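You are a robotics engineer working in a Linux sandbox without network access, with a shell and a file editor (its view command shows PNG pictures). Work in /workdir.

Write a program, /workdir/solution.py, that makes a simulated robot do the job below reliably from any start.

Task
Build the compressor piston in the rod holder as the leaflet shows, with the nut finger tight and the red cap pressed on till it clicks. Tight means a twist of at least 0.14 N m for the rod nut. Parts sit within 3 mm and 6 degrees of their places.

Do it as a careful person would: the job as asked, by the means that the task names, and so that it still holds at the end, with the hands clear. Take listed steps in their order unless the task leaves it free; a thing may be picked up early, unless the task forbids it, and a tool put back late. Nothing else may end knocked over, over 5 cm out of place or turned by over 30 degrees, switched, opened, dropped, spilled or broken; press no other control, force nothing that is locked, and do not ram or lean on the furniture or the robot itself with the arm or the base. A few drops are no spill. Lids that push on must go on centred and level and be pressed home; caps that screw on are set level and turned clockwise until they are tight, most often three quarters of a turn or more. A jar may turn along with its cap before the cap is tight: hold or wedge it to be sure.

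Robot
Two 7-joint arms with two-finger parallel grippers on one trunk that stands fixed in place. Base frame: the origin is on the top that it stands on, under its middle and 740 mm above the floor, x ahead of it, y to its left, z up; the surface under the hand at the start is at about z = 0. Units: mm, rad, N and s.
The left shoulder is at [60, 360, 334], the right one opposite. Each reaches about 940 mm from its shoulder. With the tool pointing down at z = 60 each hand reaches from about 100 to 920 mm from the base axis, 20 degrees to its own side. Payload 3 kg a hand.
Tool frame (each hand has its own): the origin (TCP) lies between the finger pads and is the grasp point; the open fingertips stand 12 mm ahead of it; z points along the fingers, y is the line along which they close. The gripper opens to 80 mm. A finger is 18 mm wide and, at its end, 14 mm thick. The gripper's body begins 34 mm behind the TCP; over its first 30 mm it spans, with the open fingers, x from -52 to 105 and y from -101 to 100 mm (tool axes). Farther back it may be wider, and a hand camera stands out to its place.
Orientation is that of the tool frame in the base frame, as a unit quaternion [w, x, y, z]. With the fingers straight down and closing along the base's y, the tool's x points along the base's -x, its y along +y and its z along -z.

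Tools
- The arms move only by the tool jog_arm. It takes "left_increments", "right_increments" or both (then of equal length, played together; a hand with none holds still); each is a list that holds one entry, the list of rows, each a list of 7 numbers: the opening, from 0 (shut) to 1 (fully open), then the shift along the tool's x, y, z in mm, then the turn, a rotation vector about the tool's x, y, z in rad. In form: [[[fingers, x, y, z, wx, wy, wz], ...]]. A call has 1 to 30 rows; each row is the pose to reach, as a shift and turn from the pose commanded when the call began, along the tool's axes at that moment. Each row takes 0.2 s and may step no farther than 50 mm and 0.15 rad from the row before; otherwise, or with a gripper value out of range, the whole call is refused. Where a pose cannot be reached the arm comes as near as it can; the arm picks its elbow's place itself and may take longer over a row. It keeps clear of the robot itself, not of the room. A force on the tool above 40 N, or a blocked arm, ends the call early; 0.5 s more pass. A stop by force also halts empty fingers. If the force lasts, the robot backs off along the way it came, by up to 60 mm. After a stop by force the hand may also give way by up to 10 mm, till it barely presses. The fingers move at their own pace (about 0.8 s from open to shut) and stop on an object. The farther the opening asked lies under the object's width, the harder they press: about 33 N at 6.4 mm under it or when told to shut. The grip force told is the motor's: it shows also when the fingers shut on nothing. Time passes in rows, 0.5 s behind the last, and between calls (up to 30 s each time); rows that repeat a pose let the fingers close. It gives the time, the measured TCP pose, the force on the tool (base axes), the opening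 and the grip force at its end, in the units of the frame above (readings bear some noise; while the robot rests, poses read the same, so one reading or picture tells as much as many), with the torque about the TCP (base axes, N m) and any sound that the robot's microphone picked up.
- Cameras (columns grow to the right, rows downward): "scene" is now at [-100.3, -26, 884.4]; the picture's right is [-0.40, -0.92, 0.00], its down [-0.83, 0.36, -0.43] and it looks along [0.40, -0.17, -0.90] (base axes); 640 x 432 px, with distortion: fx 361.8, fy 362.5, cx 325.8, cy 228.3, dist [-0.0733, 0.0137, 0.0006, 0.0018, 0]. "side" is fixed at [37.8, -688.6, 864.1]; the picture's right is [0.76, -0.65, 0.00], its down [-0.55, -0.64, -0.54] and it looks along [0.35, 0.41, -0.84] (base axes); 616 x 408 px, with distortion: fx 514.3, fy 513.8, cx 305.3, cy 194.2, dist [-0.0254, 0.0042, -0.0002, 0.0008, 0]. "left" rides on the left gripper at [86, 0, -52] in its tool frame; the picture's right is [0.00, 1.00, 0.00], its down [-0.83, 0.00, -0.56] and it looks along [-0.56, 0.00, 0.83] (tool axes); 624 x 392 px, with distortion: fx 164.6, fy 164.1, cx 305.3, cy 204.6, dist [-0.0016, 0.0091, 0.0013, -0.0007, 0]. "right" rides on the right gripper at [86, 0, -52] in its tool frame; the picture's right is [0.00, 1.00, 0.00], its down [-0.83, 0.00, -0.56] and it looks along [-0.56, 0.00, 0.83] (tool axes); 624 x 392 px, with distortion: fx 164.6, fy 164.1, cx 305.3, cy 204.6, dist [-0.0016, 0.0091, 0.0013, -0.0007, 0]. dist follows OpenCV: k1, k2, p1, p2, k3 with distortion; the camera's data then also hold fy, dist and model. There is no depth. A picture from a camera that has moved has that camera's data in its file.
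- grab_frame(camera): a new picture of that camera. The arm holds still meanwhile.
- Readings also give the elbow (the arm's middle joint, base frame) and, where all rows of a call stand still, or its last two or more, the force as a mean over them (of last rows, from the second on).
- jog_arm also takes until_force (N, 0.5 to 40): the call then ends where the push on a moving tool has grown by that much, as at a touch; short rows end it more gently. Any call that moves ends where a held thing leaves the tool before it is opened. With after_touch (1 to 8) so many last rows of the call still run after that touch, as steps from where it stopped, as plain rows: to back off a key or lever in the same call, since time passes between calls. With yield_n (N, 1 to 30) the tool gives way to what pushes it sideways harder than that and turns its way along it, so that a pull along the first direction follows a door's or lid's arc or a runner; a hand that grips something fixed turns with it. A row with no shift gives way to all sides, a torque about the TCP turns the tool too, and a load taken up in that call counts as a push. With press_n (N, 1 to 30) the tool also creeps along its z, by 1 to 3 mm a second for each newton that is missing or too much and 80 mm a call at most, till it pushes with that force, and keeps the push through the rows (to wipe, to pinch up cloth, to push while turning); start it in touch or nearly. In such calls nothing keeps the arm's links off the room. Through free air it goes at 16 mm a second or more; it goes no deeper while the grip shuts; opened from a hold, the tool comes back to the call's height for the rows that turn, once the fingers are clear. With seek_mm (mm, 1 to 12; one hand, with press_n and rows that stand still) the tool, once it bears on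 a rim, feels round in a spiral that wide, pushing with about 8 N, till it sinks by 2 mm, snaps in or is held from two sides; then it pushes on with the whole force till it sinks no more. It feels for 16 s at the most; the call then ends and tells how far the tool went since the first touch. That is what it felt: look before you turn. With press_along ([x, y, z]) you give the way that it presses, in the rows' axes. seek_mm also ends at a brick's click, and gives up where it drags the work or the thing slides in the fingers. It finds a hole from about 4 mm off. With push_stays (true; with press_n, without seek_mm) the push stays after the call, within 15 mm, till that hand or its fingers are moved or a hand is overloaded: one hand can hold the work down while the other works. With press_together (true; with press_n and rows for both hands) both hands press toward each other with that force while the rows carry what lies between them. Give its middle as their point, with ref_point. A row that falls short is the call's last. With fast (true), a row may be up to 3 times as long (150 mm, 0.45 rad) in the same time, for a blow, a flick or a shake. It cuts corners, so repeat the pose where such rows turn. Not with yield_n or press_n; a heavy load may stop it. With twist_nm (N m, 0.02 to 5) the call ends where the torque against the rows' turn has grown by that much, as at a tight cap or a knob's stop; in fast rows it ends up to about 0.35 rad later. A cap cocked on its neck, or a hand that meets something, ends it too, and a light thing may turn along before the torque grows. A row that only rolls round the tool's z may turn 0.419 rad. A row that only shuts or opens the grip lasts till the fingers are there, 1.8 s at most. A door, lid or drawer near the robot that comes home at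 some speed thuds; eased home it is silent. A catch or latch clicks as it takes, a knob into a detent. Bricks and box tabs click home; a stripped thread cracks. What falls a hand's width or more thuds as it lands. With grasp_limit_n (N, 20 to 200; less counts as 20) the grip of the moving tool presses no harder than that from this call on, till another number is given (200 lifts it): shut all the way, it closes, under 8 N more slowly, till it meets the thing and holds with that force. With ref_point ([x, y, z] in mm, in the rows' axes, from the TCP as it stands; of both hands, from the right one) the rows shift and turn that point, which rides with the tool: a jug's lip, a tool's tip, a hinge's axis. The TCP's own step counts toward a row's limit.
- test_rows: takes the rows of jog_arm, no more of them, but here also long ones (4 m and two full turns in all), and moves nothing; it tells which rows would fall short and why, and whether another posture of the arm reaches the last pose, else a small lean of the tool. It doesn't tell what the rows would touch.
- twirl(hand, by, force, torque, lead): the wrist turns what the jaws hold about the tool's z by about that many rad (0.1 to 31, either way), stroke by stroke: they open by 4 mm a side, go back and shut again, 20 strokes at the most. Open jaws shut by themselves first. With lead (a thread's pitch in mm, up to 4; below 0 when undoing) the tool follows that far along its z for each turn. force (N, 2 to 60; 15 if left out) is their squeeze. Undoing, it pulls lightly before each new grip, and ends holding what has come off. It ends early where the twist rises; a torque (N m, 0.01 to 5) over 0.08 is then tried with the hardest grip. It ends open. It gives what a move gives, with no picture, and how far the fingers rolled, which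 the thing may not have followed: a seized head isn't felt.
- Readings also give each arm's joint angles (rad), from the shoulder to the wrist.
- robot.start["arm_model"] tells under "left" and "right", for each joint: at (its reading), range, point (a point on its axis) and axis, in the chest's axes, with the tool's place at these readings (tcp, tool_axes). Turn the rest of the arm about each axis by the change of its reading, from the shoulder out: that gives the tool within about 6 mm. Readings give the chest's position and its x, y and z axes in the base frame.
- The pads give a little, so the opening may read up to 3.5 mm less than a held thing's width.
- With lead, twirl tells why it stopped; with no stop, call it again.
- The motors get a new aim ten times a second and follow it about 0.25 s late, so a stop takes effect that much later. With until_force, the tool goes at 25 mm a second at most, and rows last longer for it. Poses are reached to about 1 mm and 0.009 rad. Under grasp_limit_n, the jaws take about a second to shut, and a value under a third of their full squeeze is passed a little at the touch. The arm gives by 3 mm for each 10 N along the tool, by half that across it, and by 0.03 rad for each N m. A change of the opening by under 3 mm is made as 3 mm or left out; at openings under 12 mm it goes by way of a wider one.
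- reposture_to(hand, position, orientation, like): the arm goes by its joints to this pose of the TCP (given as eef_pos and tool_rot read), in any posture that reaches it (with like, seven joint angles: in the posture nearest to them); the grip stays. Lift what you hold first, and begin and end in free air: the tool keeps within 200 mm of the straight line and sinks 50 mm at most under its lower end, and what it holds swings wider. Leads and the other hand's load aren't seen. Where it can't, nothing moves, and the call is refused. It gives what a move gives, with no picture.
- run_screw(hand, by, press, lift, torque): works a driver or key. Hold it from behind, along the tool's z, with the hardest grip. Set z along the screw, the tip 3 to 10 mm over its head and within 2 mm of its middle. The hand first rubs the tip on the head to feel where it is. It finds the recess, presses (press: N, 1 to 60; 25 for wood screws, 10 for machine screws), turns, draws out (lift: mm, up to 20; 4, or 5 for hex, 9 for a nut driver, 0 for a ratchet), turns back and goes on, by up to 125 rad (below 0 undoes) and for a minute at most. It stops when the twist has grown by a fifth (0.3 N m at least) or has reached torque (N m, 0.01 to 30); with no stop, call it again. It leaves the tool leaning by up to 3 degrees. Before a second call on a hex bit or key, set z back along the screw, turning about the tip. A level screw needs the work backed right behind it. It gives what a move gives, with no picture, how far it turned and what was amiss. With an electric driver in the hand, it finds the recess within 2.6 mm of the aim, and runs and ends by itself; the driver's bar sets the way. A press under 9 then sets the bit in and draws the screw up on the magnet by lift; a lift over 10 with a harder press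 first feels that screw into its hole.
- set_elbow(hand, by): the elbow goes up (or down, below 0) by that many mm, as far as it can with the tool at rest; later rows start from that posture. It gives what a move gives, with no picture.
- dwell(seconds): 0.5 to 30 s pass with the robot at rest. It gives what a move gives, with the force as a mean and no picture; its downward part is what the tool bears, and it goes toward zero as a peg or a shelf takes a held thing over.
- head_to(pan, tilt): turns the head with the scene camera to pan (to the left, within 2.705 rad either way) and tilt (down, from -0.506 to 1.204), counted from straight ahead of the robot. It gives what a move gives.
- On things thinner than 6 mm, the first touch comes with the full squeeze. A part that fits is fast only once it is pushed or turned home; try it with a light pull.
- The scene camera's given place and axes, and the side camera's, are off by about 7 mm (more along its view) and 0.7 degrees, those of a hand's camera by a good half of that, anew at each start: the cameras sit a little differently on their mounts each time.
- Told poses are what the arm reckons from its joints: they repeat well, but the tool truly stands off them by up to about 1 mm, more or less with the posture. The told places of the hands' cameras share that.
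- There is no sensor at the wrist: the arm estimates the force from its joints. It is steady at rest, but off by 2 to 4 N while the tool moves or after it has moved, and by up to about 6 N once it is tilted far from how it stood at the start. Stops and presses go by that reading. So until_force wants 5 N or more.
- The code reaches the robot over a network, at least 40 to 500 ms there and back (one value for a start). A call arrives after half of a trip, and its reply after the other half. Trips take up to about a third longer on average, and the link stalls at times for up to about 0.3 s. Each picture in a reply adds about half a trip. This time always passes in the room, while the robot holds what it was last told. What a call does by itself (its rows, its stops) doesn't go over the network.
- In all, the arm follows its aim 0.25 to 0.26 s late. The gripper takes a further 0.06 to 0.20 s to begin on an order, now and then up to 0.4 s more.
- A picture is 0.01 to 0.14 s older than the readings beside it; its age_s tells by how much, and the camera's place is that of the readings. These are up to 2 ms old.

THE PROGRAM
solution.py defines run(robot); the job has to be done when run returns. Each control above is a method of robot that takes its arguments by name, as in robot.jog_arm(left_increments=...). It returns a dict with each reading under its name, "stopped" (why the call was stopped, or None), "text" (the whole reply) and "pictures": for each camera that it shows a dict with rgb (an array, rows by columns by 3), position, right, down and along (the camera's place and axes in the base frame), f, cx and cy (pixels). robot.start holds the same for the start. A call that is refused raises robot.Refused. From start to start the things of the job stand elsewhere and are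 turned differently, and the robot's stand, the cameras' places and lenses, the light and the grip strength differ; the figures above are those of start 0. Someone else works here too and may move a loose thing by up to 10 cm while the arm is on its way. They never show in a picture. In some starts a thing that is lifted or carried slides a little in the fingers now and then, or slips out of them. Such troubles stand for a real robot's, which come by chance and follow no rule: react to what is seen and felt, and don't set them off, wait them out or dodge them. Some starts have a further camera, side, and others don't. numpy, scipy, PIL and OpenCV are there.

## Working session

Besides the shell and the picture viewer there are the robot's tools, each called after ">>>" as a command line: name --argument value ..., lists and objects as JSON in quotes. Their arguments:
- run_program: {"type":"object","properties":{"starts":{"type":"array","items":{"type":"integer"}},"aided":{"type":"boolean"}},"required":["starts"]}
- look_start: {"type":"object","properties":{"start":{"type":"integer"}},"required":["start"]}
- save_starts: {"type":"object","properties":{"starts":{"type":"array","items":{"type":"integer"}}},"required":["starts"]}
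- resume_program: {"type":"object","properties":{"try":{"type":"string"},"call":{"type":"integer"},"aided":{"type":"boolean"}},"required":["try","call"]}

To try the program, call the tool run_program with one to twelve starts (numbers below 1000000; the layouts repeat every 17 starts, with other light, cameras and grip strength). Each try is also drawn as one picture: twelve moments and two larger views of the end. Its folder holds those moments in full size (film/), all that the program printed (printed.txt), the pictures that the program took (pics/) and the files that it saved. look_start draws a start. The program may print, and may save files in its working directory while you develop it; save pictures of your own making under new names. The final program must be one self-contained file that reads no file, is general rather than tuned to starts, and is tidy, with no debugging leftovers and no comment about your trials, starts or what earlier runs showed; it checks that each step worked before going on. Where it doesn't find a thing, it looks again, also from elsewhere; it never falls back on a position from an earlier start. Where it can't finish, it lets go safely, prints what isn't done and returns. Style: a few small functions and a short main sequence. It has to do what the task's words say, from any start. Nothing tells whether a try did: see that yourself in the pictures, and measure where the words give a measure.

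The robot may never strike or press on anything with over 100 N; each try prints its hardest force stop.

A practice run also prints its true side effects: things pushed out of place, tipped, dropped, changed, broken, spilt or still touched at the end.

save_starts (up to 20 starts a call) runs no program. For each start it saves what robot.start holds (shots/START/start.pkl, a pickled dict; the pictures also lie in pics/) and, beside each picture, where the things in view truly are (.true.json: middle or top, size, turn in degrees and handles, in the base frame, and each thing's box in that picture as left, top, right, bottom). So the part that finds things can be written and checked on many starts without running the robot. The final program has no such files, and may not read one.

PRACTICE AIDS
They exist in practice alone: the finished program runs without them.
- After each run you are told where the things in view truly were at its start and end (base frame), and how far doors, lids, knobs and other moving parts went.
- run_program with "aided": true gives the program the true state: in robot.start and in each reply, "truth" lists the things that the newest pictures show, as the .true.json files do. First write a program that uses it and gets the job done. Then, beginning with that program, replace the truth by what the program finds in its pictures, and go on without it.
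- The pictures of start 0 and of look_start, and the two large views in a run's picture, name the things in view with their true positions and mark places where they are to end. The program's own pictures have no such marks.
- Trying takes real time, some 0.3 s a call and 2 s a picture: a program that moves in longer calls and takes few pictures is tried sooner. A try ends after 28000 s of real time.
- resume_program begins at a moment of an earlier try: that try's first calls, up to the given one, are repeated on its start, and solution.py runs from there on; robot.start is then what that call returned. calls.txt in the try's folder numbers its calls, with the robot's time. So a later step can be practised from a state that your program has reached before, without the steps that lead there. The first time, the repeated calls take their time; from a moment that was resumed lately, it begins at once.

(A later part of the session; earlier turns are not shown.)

```bash
cd /workdir; cat dev/s2_vision.py
```

```text
# ---------------------------------------------------------------- the things

# A shape is a list of upright prisms, each solid or a hole. With 40 sides a prism is a cylinder.
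Prism = namedtuple('Prism', 'bottom top length width sides x solid', defaults=(4, 0, True))


def disc(bottom, top, diameter, x=0, solid=True):
    return Prism(bottom, top, diameter, diameter, 40, x, solid)


def plate(flange, height, step, holes=False):
    bores = [disc(0, height, size, x, False) for size, x in ((12.8, 0), (7.2, -17), (7.2, 17))]
    return [disc(0, flange, 54), disc(flange, height, step), *bores[:3 if holes else 1]]


SHAPES = {
    'holder': [Prism(0, 8.5, 109, 60), Prism(8.5, 44, 60, 52), Prism(42, 44, 20.5, 15.6, solid=False),
               Prism(10, 42, 16.5, 11.6, solid=False)],
    'rack': [Prism(0, 9.5, 164, 63.5, x=52.3), disc(9.5, 36, 32), disc(9.5, 36, 17, solid=False),
             disc(9.5, 17, 13.7, 50), disc(9.5, 17, 13.7, 80), disc(9.5, 18, 17, 112)],
    'rod': [Prism(0, 35, 16, 11), disc(35, 63, 16), disc(63, 70, 30), disc(70, 185, 12)],
    'bottom plate': plate(8, 20, 46),
    'ring carrier': plate(5, 13.5, 42),
    'band carrier': plate(5, 17, 46, True),
    'top plate': plate(10, 10, 54, True)[:1] + plate(10, 10, 54, True)[2:],
    'rider band': [disc(0, 12, 56), disc(0, 12, 47, solid=False)],
    'scraper ring': [disc(0, 8, 56), disc(0, 8, 43.5, solid=False)],
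    'sealing ring': [disc(0, 8, 56), disc(0, 8, 43.5, solid=False)],
    'dowel pin': [disc(0.8, 20.4, 5.8)],
    'washer': [disc(0, 4, 23.5), disc(0, 4, 13, solid=False)],
    'nut': [Prism(0, 12, 19, 19, 6), disc(0, 12, 12, solid=False)],
    'cap': [disc(0, 12.3, 19), disc(12.3, 14, 16.5), disc(0, 9, 12, solid=False)],
}
SYMMETRY = {'band carrier': np.pi, 'top plate': np.pi, 'nut': np.pi / 3}  # parts whose yaw matters
ONE_WAY_UP = ('rod', 'bottom plate', 'ring carrier', 'band carrier', 'cap')


def height_of(kind):
    return max(p.top for p in SHAPES[kind])


def size_of(kind):
    return max(height_of(kind), SHAPES[kind][0].length)


def assembly(members):
    """One shape from parts given as kind, x and z; what comes later in the list fills the holes of what came before."""
    return [p._replace(x=p.x + x, bottom=p.bottom + z, top=p.top + z) for kind, x, z in members for p in SHAPES[kind]]


def is_inside(shape, points):
    filled = np.zeros(points.shape[:-1], bool)
    for p in shape:
        flat = (points[..., :2] - [p.x, 0]) / [p.length / 2, p.width / 2]
        reach = (flat @ heading(np.arange(p.sides) * 2 * np.pi / p.sides)).max(-1)
        within = (reach < (0.99 if p.solid else 1.01)) & (points[..., 2] > p.bottom) & (points[..., 2] < p.top)
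        filled = filled | within if p.solid else filled & ~within
    return filled


def visible_edges(shape, eye):
    """Short pieces of the edges and outlines that can be seen from a point, in the shape's own frame."""
    pieces = []
    for p in shape:
        angles = (np.arange(p.sides + 1) - 0.5) * 2 * np.pi / p.sides
        rim = [p.x, 0] + heading(angles).T / np.cos(np.pi / p.sides) * [p.length / 2, p.width / 2]
        levels = (p.bottom, p.top) if p.solid or p.bottom == 0 else (p.top,)
        lines = [(np.r_[a, z], np.r_[b, z]) for z in levels for a, b in zip(rim, rim[1:])]
        if p.sides == 40 and p.length < 28:
            lines = lines[::2 if p.length > 9 else 4]
        if p.solid:
            bearings = np.angle((rim - eye[:2]) @ [1, 1j] / (([p.x, 0] - eye[:2]) @ [1, 1j]))
            lines += [(np.r_[c, p.bottom], np.r_[c, p.top]) for c in rim[[bearings.argmin(), bearings.argmax()]]]
        for a, b in lines:
            ends = np.linspace(a, b, int(np.linalg.norm(b - a) / 5) + 2)
            pieces += zip(ends, ends[1:])
    pieces = np.array(pieces)
    middles = pieces.mean(1, keepdims=True)
    rays = (eye - middles) / np.linalg.norm(eye - middles, axis=-1, keepdims=True)
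    return pieces[~is_inside(shape, middles + rays * np.geomspace(0.6, 150, 24)[:, None]).any(1)]


def placed(points, where):
    """Points of a shape that is at `where`: its foot's x, y and z, its yaw, and its pitch toward that yaw."""
    return points @ (turn(2, where[3]) @ turn(1, where[4])).T + where[:3]


def resting(kind, place, yaw, pitch):
    """Where a part is whose middle is over a place and whose lowest point is on the table."""
    lowest = min(z * np.cos(pitch) - p.length / 2 * abs(np.sin(pitch)) for p in SHAPES[kind] for z in p[:2])
    return np.r_[place[:2] - heading(yaw) * np.sin(pitch) * height_of(kind) / 2, -lowest, yaw, pitch]


# ---------------------------------------------------------------- seeing

def sample(image, pixels):
    """An image's values at pixels given as column + i row; zero outside it."""
    flat = pixels.reshape(len(pixels), -1)
    values = cv2.remap(image, flat.real.astype(np.float32), flat.imag.astype(np.float32), cv2.INTER_LINEAR)
    return values.reshape(pixels.shape + image.shape[2:])


def ramp(values, low, high):
    return np.clip((values - low) / (high - low), 0, 1)


def colour_masks(colours):
    """How well each pixel matches the bare table, the fixtures and each kind of part."""
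    light, warm, green = np.moveaxis(colours, -1, 0).astype(np.float32)
    usual = cv2.medianBlur(np.uint8(np.clip(128 + 100 * light, 0, 255)), 71) / np.float32(100) - 1.28
    light = light - np.clip(usual, -0.35, 0.25)
    bare = 1 - ramp(np.linalg.norm([light / 0.35, warm / 0.25, green / 0.15], axis=0), 0.45, 1)
    grey = (1 - bare) * ramp(warm, 0.6, 0.45) * ramp(np.abs(green), 0.1, 0.06)
    yellow = ramp(warm, 0.3, 0.55) * ramp(green, 0.02, 0.08)
    return dict.fromkeys(SHAPES, grey) | {
        'bare': bare, 'grey': grey, 'nut': yellow, 'scraper ring': yellow,
        'holder': ramp(green, 0.06, 0.14) * ramp(warm, 0.45, 0.3),
        'cream': ramp(light, 0, 0.2) * ramp(warm, 0.12, 0.22) * ramp(warm, 0.75, 0.6),
        'cap': ramp(green, -0.12, -0.22),
        'rider band': ramp(warm, 0.2, 0.35) * ramp(green, 0.03, -0.02) * ramp(light, 0.2, 0),
        'sealing ring': ramp(light, -0.15, -0.4) * ramp(warm, 0.3, 0.2)}


class Picture:
    def __init__(self, data, mount):
        """`mount` is the camera's shift and turn from where it is told to be; it may be refined later."""
        self.data, self.mount = data, mount
        self.origin = np.array(data['position'], float)
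        self.axes = np.array([data['right'], data['down'], data['along']], float)
        rgb = cv2.GaussianBlur(data['rgb'].astype(np.float32), (0, 0), 0.6)
        slopes = cv2.Scharr(rgb, -1, 1, 0, scale=1 / 32) + 1j * cv2.Scharr(rgb, -1, 0, 1, scale=1 / 32)
        edges = (slopes ** 2).sum(-1)
        edges /= cv2.dilate(np.abs(edges), np.ones((3, 3))) + 15
        self.edges = np.dstack([edges.real, edges.imag])
        colours = np.log(rgb + 8) @ np.float32([[1 / 3, 1, -0.5], [1 / 3, 0, 1], [1 / 3, -1, -0.5]])
        table = colours[..., 1] < np.percentile(colours[..., 1], 40)
        self.colours = colours - np.median(colours[table], 0)  # light, warm and green, compared with the table
        self.clear = np.ones(rgb.shape[:2], np.float32)

    def seen_from(self, pose):
        """The same picture in a level frame that stands at the tool and shares its yaw."""
        other = copy(self)
        other.origin, other.axes = (self.origin - pose[:3]) @ turn(2, pose[3]), self.axes @ turn(2, pose[3])
        return other

    def only(self, kind):
        """The same picture with only those edges that border on this part's colour."""
        other = copy(self)
        other.edges = self.edges * cv2.dilate(colour_masks(self.colours)[kind], np.ones((5, 5)))[..., None]
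        return other

    def past(self, blocks):
        """An image that is one where the table can be seen past the fingers and these blocks, and zero elsewhere."""
        clear = self.clear.copy()
        for block in blocks:
            pixels = self.project(corners_of(block))
            cv2.fillConvexPoly(clear, cv2.convexHull(np.int32(np.c_[pixels.real, pixels.imag])), 0)
        return cv2.erode(clear, np.ones((5, 5)))[..., None].repeat(3, -1)

    def project(self, points, mount=None):
        mount = self.mount if mount is None else mount
        seen = ((points - self.origin) @ self.axes.T - mount[:3]) @ Rotation.from_rotvec(mount[3:]).as_matrix()
        spot = (seen[..., 0] + 1j * seen[..., 1]) / np.maximum(seen[..., 2], 1)
        k1, k2, p1, p2, k3 = self.data.get('dist', np.zeros(5))
        r2, skew = np.minimum(np.abs(spot) ** 2, 6), p2 + 1j * p1
        spot = spot * (1 + r2 * (k1 + r2 * (k2 + r2 * k3))) + 2 * r2 * skew + spot ** 2 * np.conj(skew)
        column = self.data['cx'] + self.data['f'] * spot.real
        return column + 1j * (self.data['cy'] + self.data.get('fy', self.data['f']) * spot.imag)

    def edges_of(self, shape, where):
        return visible_edges(shape, (self.origin - where[:3]) @ turn(2, where[3]) @ turn(1, where[4]))

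    def match(self, pieces, span):
        """Slide these edges by up to `span` pixels to where the picture shows them, then each one on its own.

        Gives the pixels found, the directions across them, their strengths, and the strengths before the own slides.
        """
        ends = self.project(pieces)
        spots, across = ends.mean(1)[:, None], 1j * np.exp(1j * np.angle(np.diff(ends)))

        def strength(pixels):
            return (sample(self.edges, pixels) @ [1, 1j] * np.conj(across) ** 2).real

        steps = np.arange(-span, span + 1)
        shifts = (steps + 1j * steps[:, None]).ravel()
        spots = spots + shifts[strength(spots + shifts).sum(0).argmax()]
        profile = strength(spots + across * np.arange(-2, 3))
        peak = (profile[:, 1:4] * [0.8, 1, 0.8]).argmax(1)
        before, top, after = (profile[np.arange(len(peak)), peak + k] for k in range(3))
        offset = peak - 1 + np.clip((after - before) / np.maximum(4 * top - 2 * before - 2 * after, 0.01), -1, 1)
        return spots[:, 0] + across[:, 0] * offset, across[:, 0], np.clip(top, 0, 1), profile[:, 2]


Fit = namedtuple('Fit', 'where share score')


def judge(pictures, shape, where, span=0):
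    """How well the pictures show a shape there: the share of its edges seen, and those seen less those missed."""
    seen = np.concatenate([p.match(placed(p.edges_of(shape, where), where), span)[3] for p in pictures]).clip(0, 1)
    return Fit(where, seen.mean(), (seen - 0.3).sum())


def fit(pictures, shape, guess, spread, span, mount_spread=np.zeros(6)):
    """Move a shape from a guess till its edges lie on those in the pictures; may also refine the camera's mount."""
    mount = pictures[0].mount
    start, spread = np.r_[guess, mount], np.r_[spread, mount_spread]
    scale, steps = np.diag(spread)[spread > 0], np.zeros((spread > 0).sum())
    where = start[:5]
    for slide in (span, min(span, 2), 0, 0):
        edges = [p.edges_of(shape, where) for p in pictures]
        found = [p.match(placed(e, where), slide) for p, e in zip(pictures, edges)]

        def misfit(steps):
            state = start + steps @ scale
            errors = [((p.project(placed(e.mean(1), state), state[5:]) - spots) / across).real * strength / 0.4
                      for p, e, (spots, across, strength, _) in zip(pictures, edges, found)]
            return np.concatenate(errors + [steps])

        steps = least_squares(misfit, steps, loss='soft_l1', xtol=1e-3).x
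        where, mount[:] = np.split(start + steps @ scale, [5])
    return judge(pictures, shape, where)


def locate(pictures, kind, guess, span):
    """Fit a part near a guess, whatever its yaw."""
    shape, spread = SHAPES[kind], [10, 10, 0, 0.2 * (kind in SYMMETRY or guess[4] != 0), 0]
    best = fit(pictures, shape, guess, spread, span)
    if kind in SYMMETRY and guess[4] == 0:
        turned = [judge(pictures, shape, best.where + [0, 0, 0, a, 0]) for a in np.arange(0, SYMMETRY[kind], 0.13)]
        best = fit(pictures, shape, max(turned, key=lambda f: f.score).where, spread, 1)
    return best


def locate_stray(pictures, kind, place):
    """Fit a part near a place, however it may have come to rest; level stances are the likelier ones."""
    pictures, shape, fits = [picture.only(kind) for picture in pictures], SHAPES[kind], []
    for step in range(11 if kind in ONE_WAY_UP else 6):
        pitch, level = step * np.pi / 10 + 0.076 * ((kind, step) == ('rod', 5)), step % 5 == 0
        guesses = [resting(kind, place, yaw, pitch) for yaw in np.arange(0, 2 * np.pi, min(0.26, 10 / size_of(kind)))]
        guess = max(guesses, key=lambda where: judge(pictures[:2], shape, where, 12).score)
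        found = fit(pictures, shape, guess, [15, 15, 8, 0.3, 0.2 * (not level)], 12)
        fits.append((found.score * (1 + 0.1 * level), found))
    return max(fits, key=lambda pair: pair[0])[1]


class Plan:
    """The table from above, blended from several pictures, in cells of 2 mm; what the blocks hide is left out."""

    def __init__(self, pictures, middle, blocks=()):
        self.grid = np.stack(np.meshgrid(np.arange(0, 680, 2), middle + np.arange(-620, 620, 2), 6, indexing='ij'), -1)[:, :, 0]
        total, weights = 0, 1e-9
        for picture in pictures:
            pixels = picture.project(self.grid)
            weight = sample(picture.past(blocks), pixels)
            weight /= 1 + (np.linalg.norm(self.grid[..., :2] - picture.origin[:2], axis=-1, keepdims=True) / 100) ** 4
            total, weights = total + weight * sample(picture.colours, pixels), weights + weight
        self.colours = total / weights
        self.masks = colour_masks(self.colours)

    def score(self, mask, inside, outside):
        """For each cell, how well the mask fills one footprint round it and bare table another."""
        filled, bare = (cv2.filter2D(self.masks[name], -1, np.float32(kernel / kernel.sum()), borderType=cv2.BORDER_CONSTANT)
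                        for name, kernel in ((mask, inside), ('bare', outside)))
        return filled * bare

    def peaks(self, score, least):
        peaks = (score == cv2.dilate(score, np.ones((17, 17)))) & (score > least)
        return [self.grid[i, j, :2] for i, j in np.argwhere(peaks)[np.argsort(-score[peaks])]]

    def rounds(self, mask, hole, radius):
        """The places of all round things of this colour and size, best first."""
        r = np.hypot(*np.mgrid[-50:51:2, -50:51:2])
        return self.peaks(self.score(mask, (r >= hole) & (r <= radius), (r < hole - 8) * 3 | (np.abs(r - radius - 10) < 5)), 0.7)

    def changes(self, earlier, kind):
        """The places at which something of this part's colour has turned up since an earlier plan, best first."""
        near = np.ones((3, 3))
        beyond = np.maximum(self.colours - cv2.dilate(earlier.colours, near), cv2.erode(earlier.colours, near) - self.colours)
        changed = ramp((beyond / [0.35, 0.25, 0.15]).max(-1), 0.25, 0.7) * self.masks[kind]
        self.changed = changed
        return self.peaks(cv2.GaussianBlur(changed, (0, 0), min(size_of(kind) / 5, 16)), 0.03)

    def oblong(self, mask, length, width, yaws, open_behind=False):
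        """The best place and yaw for a rectangle of this colour, and its score."""
        reach, best = int(length / 4 + 20), (0, None)
        cells = np.moveaxis(np.mgrid[-reach:reach + 1, -reach:reach + 1], 0, -1) * 2.0
        for yaw in yaws:
            along, across = np.moveaxis(cells @ turn(2, yaw)[:2, :2], -1, 0)
            beyond = np.maximum(np.abs(along) - length / 2, np.abs(across) - width / 2)
            score = self.score(mask, beyond < 0, (beyond > 2) & (beyond < 16) & (across < (0 if open_behind else width)))
            if score.max() > best[0]:
                best = score.max(), np.r_[self.grid.reshape(-1, 3)[score.argmax(), :2], 0, yaw, 0]
        return best


def plate_face(pictures, place):
    """Whether a plate has dowel holes, how light it is, and its place and yaw."""
    angles = np.arange(36) * np.pi / 18
    circle = np.c_[heading(angles).T, np.zeros(36)]
    middles = np.r_[place, 14] + np.c_[np.mgrid[-13:14, -13:14].reshape(2, -1).T, np.zeros(27 * 27)]
    holes, lights = [], []
    for picture in pictures:
        pixels = picture.project(np.r_[place, 14] + 45 * circle)
        if sample(np.ones_like(picture.colours), pixels).min() == 1:
            bore = middles[sample(picture.colours, picture.project(middles[:, None] + 4 * circle))[..., 0].mean(1).argmin()]
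            light = sample(picture.colours, picture.project(bore + 17 * circle))[:, 0]
            holes.append(np.median(light) - np.maximum(light[:18], light[18:]))
            lights.append(np.median(light))
    holes = np.max(holes + [np.zeros(18)], 0)
    return holes.max() > 0.16, np.mean(lights or [1]), np.r_[place, 0, angles[holes.argmax()], 0]
```

```bash
cd /workdir; cat dev/s3_motion.py
```

```text
# ---------------------------------------------------------------- the arm

SHOULDERS = {'left': np.array([60.0, 360, 334]), 'right': np.array([60.0, -360, 334])}
SIGNS = {'left': np.array([-1, 1, -1, 1, -1, 1, -1]), 'right': np.ones(7)}
LINKS = np.array([(0, 0, 0), (0, 0, 0), (0, 0, 316), (82.5, 0, 0), (-82.5, 0, 384), (0, 0, 0), (-88, 0, 207)])
LOWEST = np.array([-2.862, -1.727, -2.862, 0.45, -2.862, -0.575, -3.647])
HIGHEST = np.array([2.862, 1.727, 2.862, 3.036, 2.862, 3.124, 2.076])
HOME = np.array([0.2, -0.35, 0, 2.2, 0, 1.3, -0.2])
BALLS = np.array(  # the arm as spheres: link, x, y, z, radius
    [(0, 0, 0, -290, 80), (0, 0, 0, -200, 65), (0, 0, -20, -130, 60), (0, 0, -60, -60, 58), (0, 0, -65, 0, 62),
     (1, 0, 65, 0, 62), (1, 0, 55, 70, 58), (1, 0, 0, 140, 60), (2, 0, 0, -100, 60), (2, 40, 35, -45, 58),
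     (2, 82.5, 55, 0, 58), (3, 0, -55, 0, 58), (3, -45, -35, 50, 58), (3, -82.5, 0, 110, 60), (4, 0, 0, -220, 60),
     (4, 0, 45, -160, 45), (4, 0, 80, -110, 36), (4, 0, 85, -60, 36), (4, 0, 75, 0, 54), (5, 0, 0, 0, 54),
     (5, -45, 0, 0, 50), (5, -88, 0, -35, 48), (5, -88, 0, 25, 47), (6, 0, 0, -140, 46), (6, -42, -42, -140, 30),
     (6, 0, 0, -105, 34), (6, -40, 0, -66, 21), (6, 92, 0, -64, 21)]
    + [(6, x, y, z, r) for y in range(-81, 82, 27) for x, z, r in ((0, -56, 26), (-14, -92, 24), (14, -92, 24))])
MAST = np.c_[np.linspace((10, 0, 0), (-100, 0, 885), 12), np.full(12, 60)]
WALL = Block(1000, 0, 450, 0, 0, 300, 2000)
CARRY = 255  # height of the tool from which a held part clears the rod


def frames(side, joints):
    """Origin and axes of each link; the last is the tool."""
    joints = joints * SIGNS[side]
    origin, axes, found = SHOULDERS[side], np.eye(3), []
    for k, link in enumerate(LINKS):
        origin = origin + axes @ link
        axes = axes @ turn(1 if k % 2 else 2, joints[..., k])
        found.append((origin, axes))
    return found


def spheres(side, joints, balls):
    links = frames(side, joints)
    return np.stack([links[int(b[0])][0] + links[int(b[0])][1] @ b[1:4] for b in balls], -2)


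def follow(side, joints, paths):
    """The joint angles with which the arm follows each path, and by how much it falls short."""
    joints, trail, short = np.tile(joints, (len(paths), 1)), [], 0
    for poses in np.swapaxes(paths, 0, 1):
        for _ in range(2):
            links = frames(side, joints)
            tool, axes = links[-1]
            twist = Rotation.from_matrix(attitude(poses[:, 3], poses[:, 4]) @ axes.transpose(0, 2, 1)).as_rotvec()
            error = np.c_[(poses[:, :3] - tool) / 300, twist]
            pivots = [a[:, :, 1 if k % 2 else 2] * SIGNS[side][k] for k, (_, a) in enumerate(links)]
            jacobian = np.stack([np.c_[np.cross(a, tool - o) / 300, a] for a, (o, _) in zip(pivots, links)], -1)
            weights = np.linalg.solve(jacobian @ jacobian.transpose(0, 2, 1) + 1e-4 * np.eye(6), error[..., None])
            joints = joints + np.clip((weights * jacobian).sum(1), -0.5, 0.5)
        trail.append(joints)
        short = np.maximum(short, np.linalg.norm(error, axis=1))
    return np.stack(trail, 1), short


class Arm:
    def __init__(self, robot, side):
        self.robot, self.side, self.opening, self.pose = robot, side, 80.0, np.zeros(5)
        self.other, self.way_in, self.bumps, self.sounds = 'left' if side == 'right' else 'right', None, [], ''
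        self.mount, self.holder = np.zeros(6), None  # its camera's true seat, and the holder's place by its reckoning
        self.read(robot.start)

    def read(self, reply, trust=1.0):
        """Take in a reply, and draw the pose believed to be commanded toward the measured one."""
        self.reply = reply
        self.position = np.array(reply[self.side + '_eef_pos'])
        self.axes = Rotation.from_quat(np.roll(reply[self.side + '_tool_rot'], -1)).as_matrix()
        self.joints = np.array(reply[self.side + '_joint angles'])
        self.width = reply[self.side + '_gripper_width']
        self.sounds += reply.get('heard') or ''
        if trust < 1:
            place, axes = self.pose[:3], attitude(*self.pose[3:])
            twist = Rotation.from_matrix(self.axes @ axes.T).as_rotvec()
            self.aim = place + trust * (self.position - place), Rotation.from_rotvec(trust * twist).as_matrix() @ axes
        else:
            yaw = self.pose[3] + wrap(np.arctan2(-self.axes[0, 1], self.axes[1, 1]) - self.pose[3])
            lean = np.arctan2(-self.axes[:2, 2] @ heading(yaw), -self.axes[2, 2])
            self.pose, self.aim = np.r_[self.position, yaw, lean], (self.position, self.axes)

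    def look(self):
        picture = Picture(self.robot.grab_frame(camera=self.side)['pictures'][self.side], self.mount)
        column, row = int(picture.data['cx']), int(picture.data['cy'])
        picture.clear[row + 42:, column - 100:column + 100] = 0  # the fingers
        return picture

    def path(self, corners, step, swing):
        """Poses from corner to corner, on arcs round the shoulder; works on many routes at once."""
        corners, shoulder = np.array(corners, float), SHOULDERS[self.side][:2]
        x, y = np.moveaxis(corners[..., :2] - shoulder, -1, 0)
        corners[..., 0], corners[..., 1] = np.hypot(x, y), np.unwrap(np.arctan2(y, x))
        legs = []
        for a, b in zip(np.moveaxis(corners, -2, 0), np.moveaxis(corners, -2, 0)[1:]):
            change = np.moveaxis(b - a, -1, 0)
            length = np.linalg.norm([change[0], change[1] * np.maximum(a, b)[..., 0], change[2]], axis=0)
            count = int(max(length.max() / step, np.hypot(*change[3:]).max() / swing)) + 1
            legs.append(np.linspace(a, b, count + 1, axis=-2)[..., 1:, :])
        poses = np.concatenate(legs, -2)
        poses[..., :2] = shoulder + poses[..., :1] * np.moveaxis(heading(poses[..., 1]), 0, -1)
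        return poses

    def rows(self, poses):
        place, axes = self.aim
        turns = Rotation.from_matrix(axes.T @ attitude(poses[:, 3], poses[:, 4])).as_rotvec()
        rows = np.c_[np.full(len(poses), self.opening / 80), (poses[:, :3] - place) @ axes, turns]
        return {self.side + '_increments': [rows.tolist()]}

    def move(self, *corners, step=40, **options):
        """Go through these poses; tell why the arm stopped before the last, or None."""
        poses = self.path([self.pose, *corners], step, 0.125)
        poses = np.r_[poses, poses[-1:]]
        for part in np.array_split(poses, len(poses) // 24 + 1):
            reply = self.robot.jog_arm(**self.rows(part), **options)
            self.pose = part[-1]
            short = np.linalg.norm(reply[self.side + '_eef_pos'] - self.pose[:3]) > 8
            if reply['stopped'] or short:
                self.read(reply)
                return reply['stopped'] or 'it fell short'
            self.read(reply, 0.3)
        return None

    def go(self, *corners, watch=False, **options):
        """Go through these poses or fail; with `watch`, later routes shun the pose at which the arm meets something."""
        stop = self.move(*corners, **options)
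        if stop and watch and 'left the tool' not in stop:
            self.bumps.append(self.pose)
        if stop:
            raise Trouble('the arm stopped: ' + stop)

    def grip(self, opening):
        self.opening = opening
        self.move(self.pose)

    def rise(self, z=CARRY, step=40):
        if self.pose[2] < z - 1:
            self.go(at_height(self.pose, z), step=step)

    def touch_down(self, pose, near, depth, force=8):
        """Go down through a pose till the tool bears, slowest from `near` over it; tell how high over it that was."""
        heights = np.r_[near:near - 14:-1, near - 14:-depth:-2.5]
        self.move(*(pose + [0, 0, z, 0, 0] for z in heights[heights > -depth]), step=6, until_force=force)
        return self.position[2] - pose[2]

    def strain(self, routes, blocks):
        """How near each route comes to the joints' limits, the robot and the room; infinite if it is barred."""
        paths = self.path(routes, 70, 0.25)
        joints, short = follow(self.side, self.joints, paths)
        slack = np.minimum(joints - LOWEST, HIGHEST - joints).min(-1)
        cost = np.full(len(routes), np.inf)
        able = (short < 0.08) & (slack.min(1) > 0.02)
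        for bump in self.bumps:
            able &= np.hypot(np.linalg.norm(paths[..., :3] - bump[:3], axis=-1), 80 * wrap(paths[..., 3] - bump[3])).min(1) > 45
        if not able.any():
            return cost
        joints, slack = joints[able], slack[able]
        fingers = [(6, x, side * (self.opening / 2 + 7), z, 8) for side in (-1, 1) for x in (-4, 4) for z in (6, -15)]
        balls = np.r_[BALLS, fingers]
        centres, radii = spheres(self.side, joints, balls), balls[:, 4]
        room = np.min([(distance_to(block, centres[:, :, 8:]) - radii[8:]).min((1, 2)) for block in blocks], 0)
        others = np.c_[spheres(self.other, np.array(self.reply[self.other + '_joint angles']), BALLS), BALLS[:, 4] + 20]
        fixed = np.r_[MAST, others[:12]]
        gaps = [(np.linalg.norm(centres[:, :, 8:] - b[:3], axis=-1) - radii[8:] - b[3]).min((1, 2)) for b in fixed]
        gaps += [(np.linalg.norm(centres[:, :, 18:] - centres[:, :, k:k + 1], axis=-1) - radii[18:] - radii[k]).min((1, 2))
                 for k in range(8)]
        robot = np.min(gaps + [centres[:, :, 8:23, 2].min((1, 2)) - 100], 0)
        lack = np.maximum(0, [2 - room / 12, 1 - robot / 50, 1 - slack.min(1) / 0.4, 1 - slack[:, -1] / 0.7])
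        travel = np.abs(np.diff(joints, axis=1)).sum((1, 2)) + 2 * np.abs(joints[:, -1, 2])
        cost[able] = np.where((room > 3) & (robot > 10), (lack ** 2).sum(0) + 0.03 * travel, np.inf)
        return cost

    def reaches(self, route):
        poses = self.path(route, 70, 0.25)
        poses = poses[np.unique(np.linspace(0, len(poses) - 1, 30).round().astype(int))]
        return 'every row is in reach' in self.robot.test_rows(**self.rows(poses))['text']

    def go_home(self):
        """Unwind the arm, high over the table."""
        outward = self.pose[:2] - SHOULDERS[self.side][:2]
        inward = outward * min(0, 560 / np.linalg.norm(outward) - 1)
        self.move(at_height(self.pose, max(self.pose[2], 400)) + np.r_[inward, 0, 0, 0])
        place, axes = frames(self.side, HOME)[-1]
        orientation = np.roll(Rotation.from_matrix(axes).as_quat(), 1)
        with suppress(self.robot.Refused):
            self.read(self.robot.reposture_to(hand=self.side, position=place.tolist(), orientation=orientation.tolist(),
                                              like=HOME.tolist()))

    def choose(self, routes, blocks, penalties=0.0, limit=np.inf):
        """The best of these routes from where the tool is; None if all are barred."""
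        routes = np.array([[self.pose, *route] for route in routes])
        cost = self.strain(routes, blocks) + penalties
        return next((routes[k, 1:] for k in np.argsort(cost)[:6] if cost[k] < limit and self.reaches(routes[k])), None)

    def crossings(self, route):
        """The ways over the table to a route's start: turning left or right; low, high, or coming in from outside."""
        swing = wrap(route[0, 3] - self.pose[3])
        outward = route[0, :2] - SHOULDERS[self.side][:2]
        for way in (swing, swing - np.copysign(2 * np.pi, swing)):
            goals = route + [0, 0, 0, self.pose[3] + way - route[0, 3], 0]
            for z, out in ((CARRY, 0), (CARRY + 100, 0), (CARRY, 140)):
                ends = np.array([self.pose, goals[0] + np.r_[outward * out / np.linalg.norm(outward), 0, 0, 0]])
                yield [*at_height(ends, np.maximum(ends[:, 2], z)), *goals]

    def leave(self):
        """Go up to the carrying height, the way that the tool came down."""
        way_in, self.way_in = self.way_in, None
        if way_in is not None and self.pose[2] < 95:
            self.go(at_height(self.pose, max(self.pose[2], way_in[2, 2])), np.r_[way_in[1, :3], self.pose[3:]])
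        self.rise()

    def approach(self, choices, blocks, penalties=0.0):
        """Cross over to the first pose of the best of these routes, and return that route."""
        self.leave()
        penalties = np.repeat(penalties + np.zeros(len(choices)), 6)
        for limit in (3, np.inf):
            route = self.choose([way for c in np.array(choices) for way in self.crossings(c)], blocks, penalties, limit)
            if route is not None:
                self.way_in = route
                self.go(*route[:3], watch=True)
                return route[2:]
            if limit < np.inf:
                self.go_home()
        raise NoWay('the hand finds no way there')

    def park(self, blocks):
        """Swing out of the way of the other arm."""
        shoulder = SHOULDERS[self.side][:2]
        outward = np.sign(shoulder[1])
        self.approach([[pose_at(shoulder + 440 * heading(outward), 430, outward * yaw)] for yaw in (0, 0.8, 1.6)], blocks)
```

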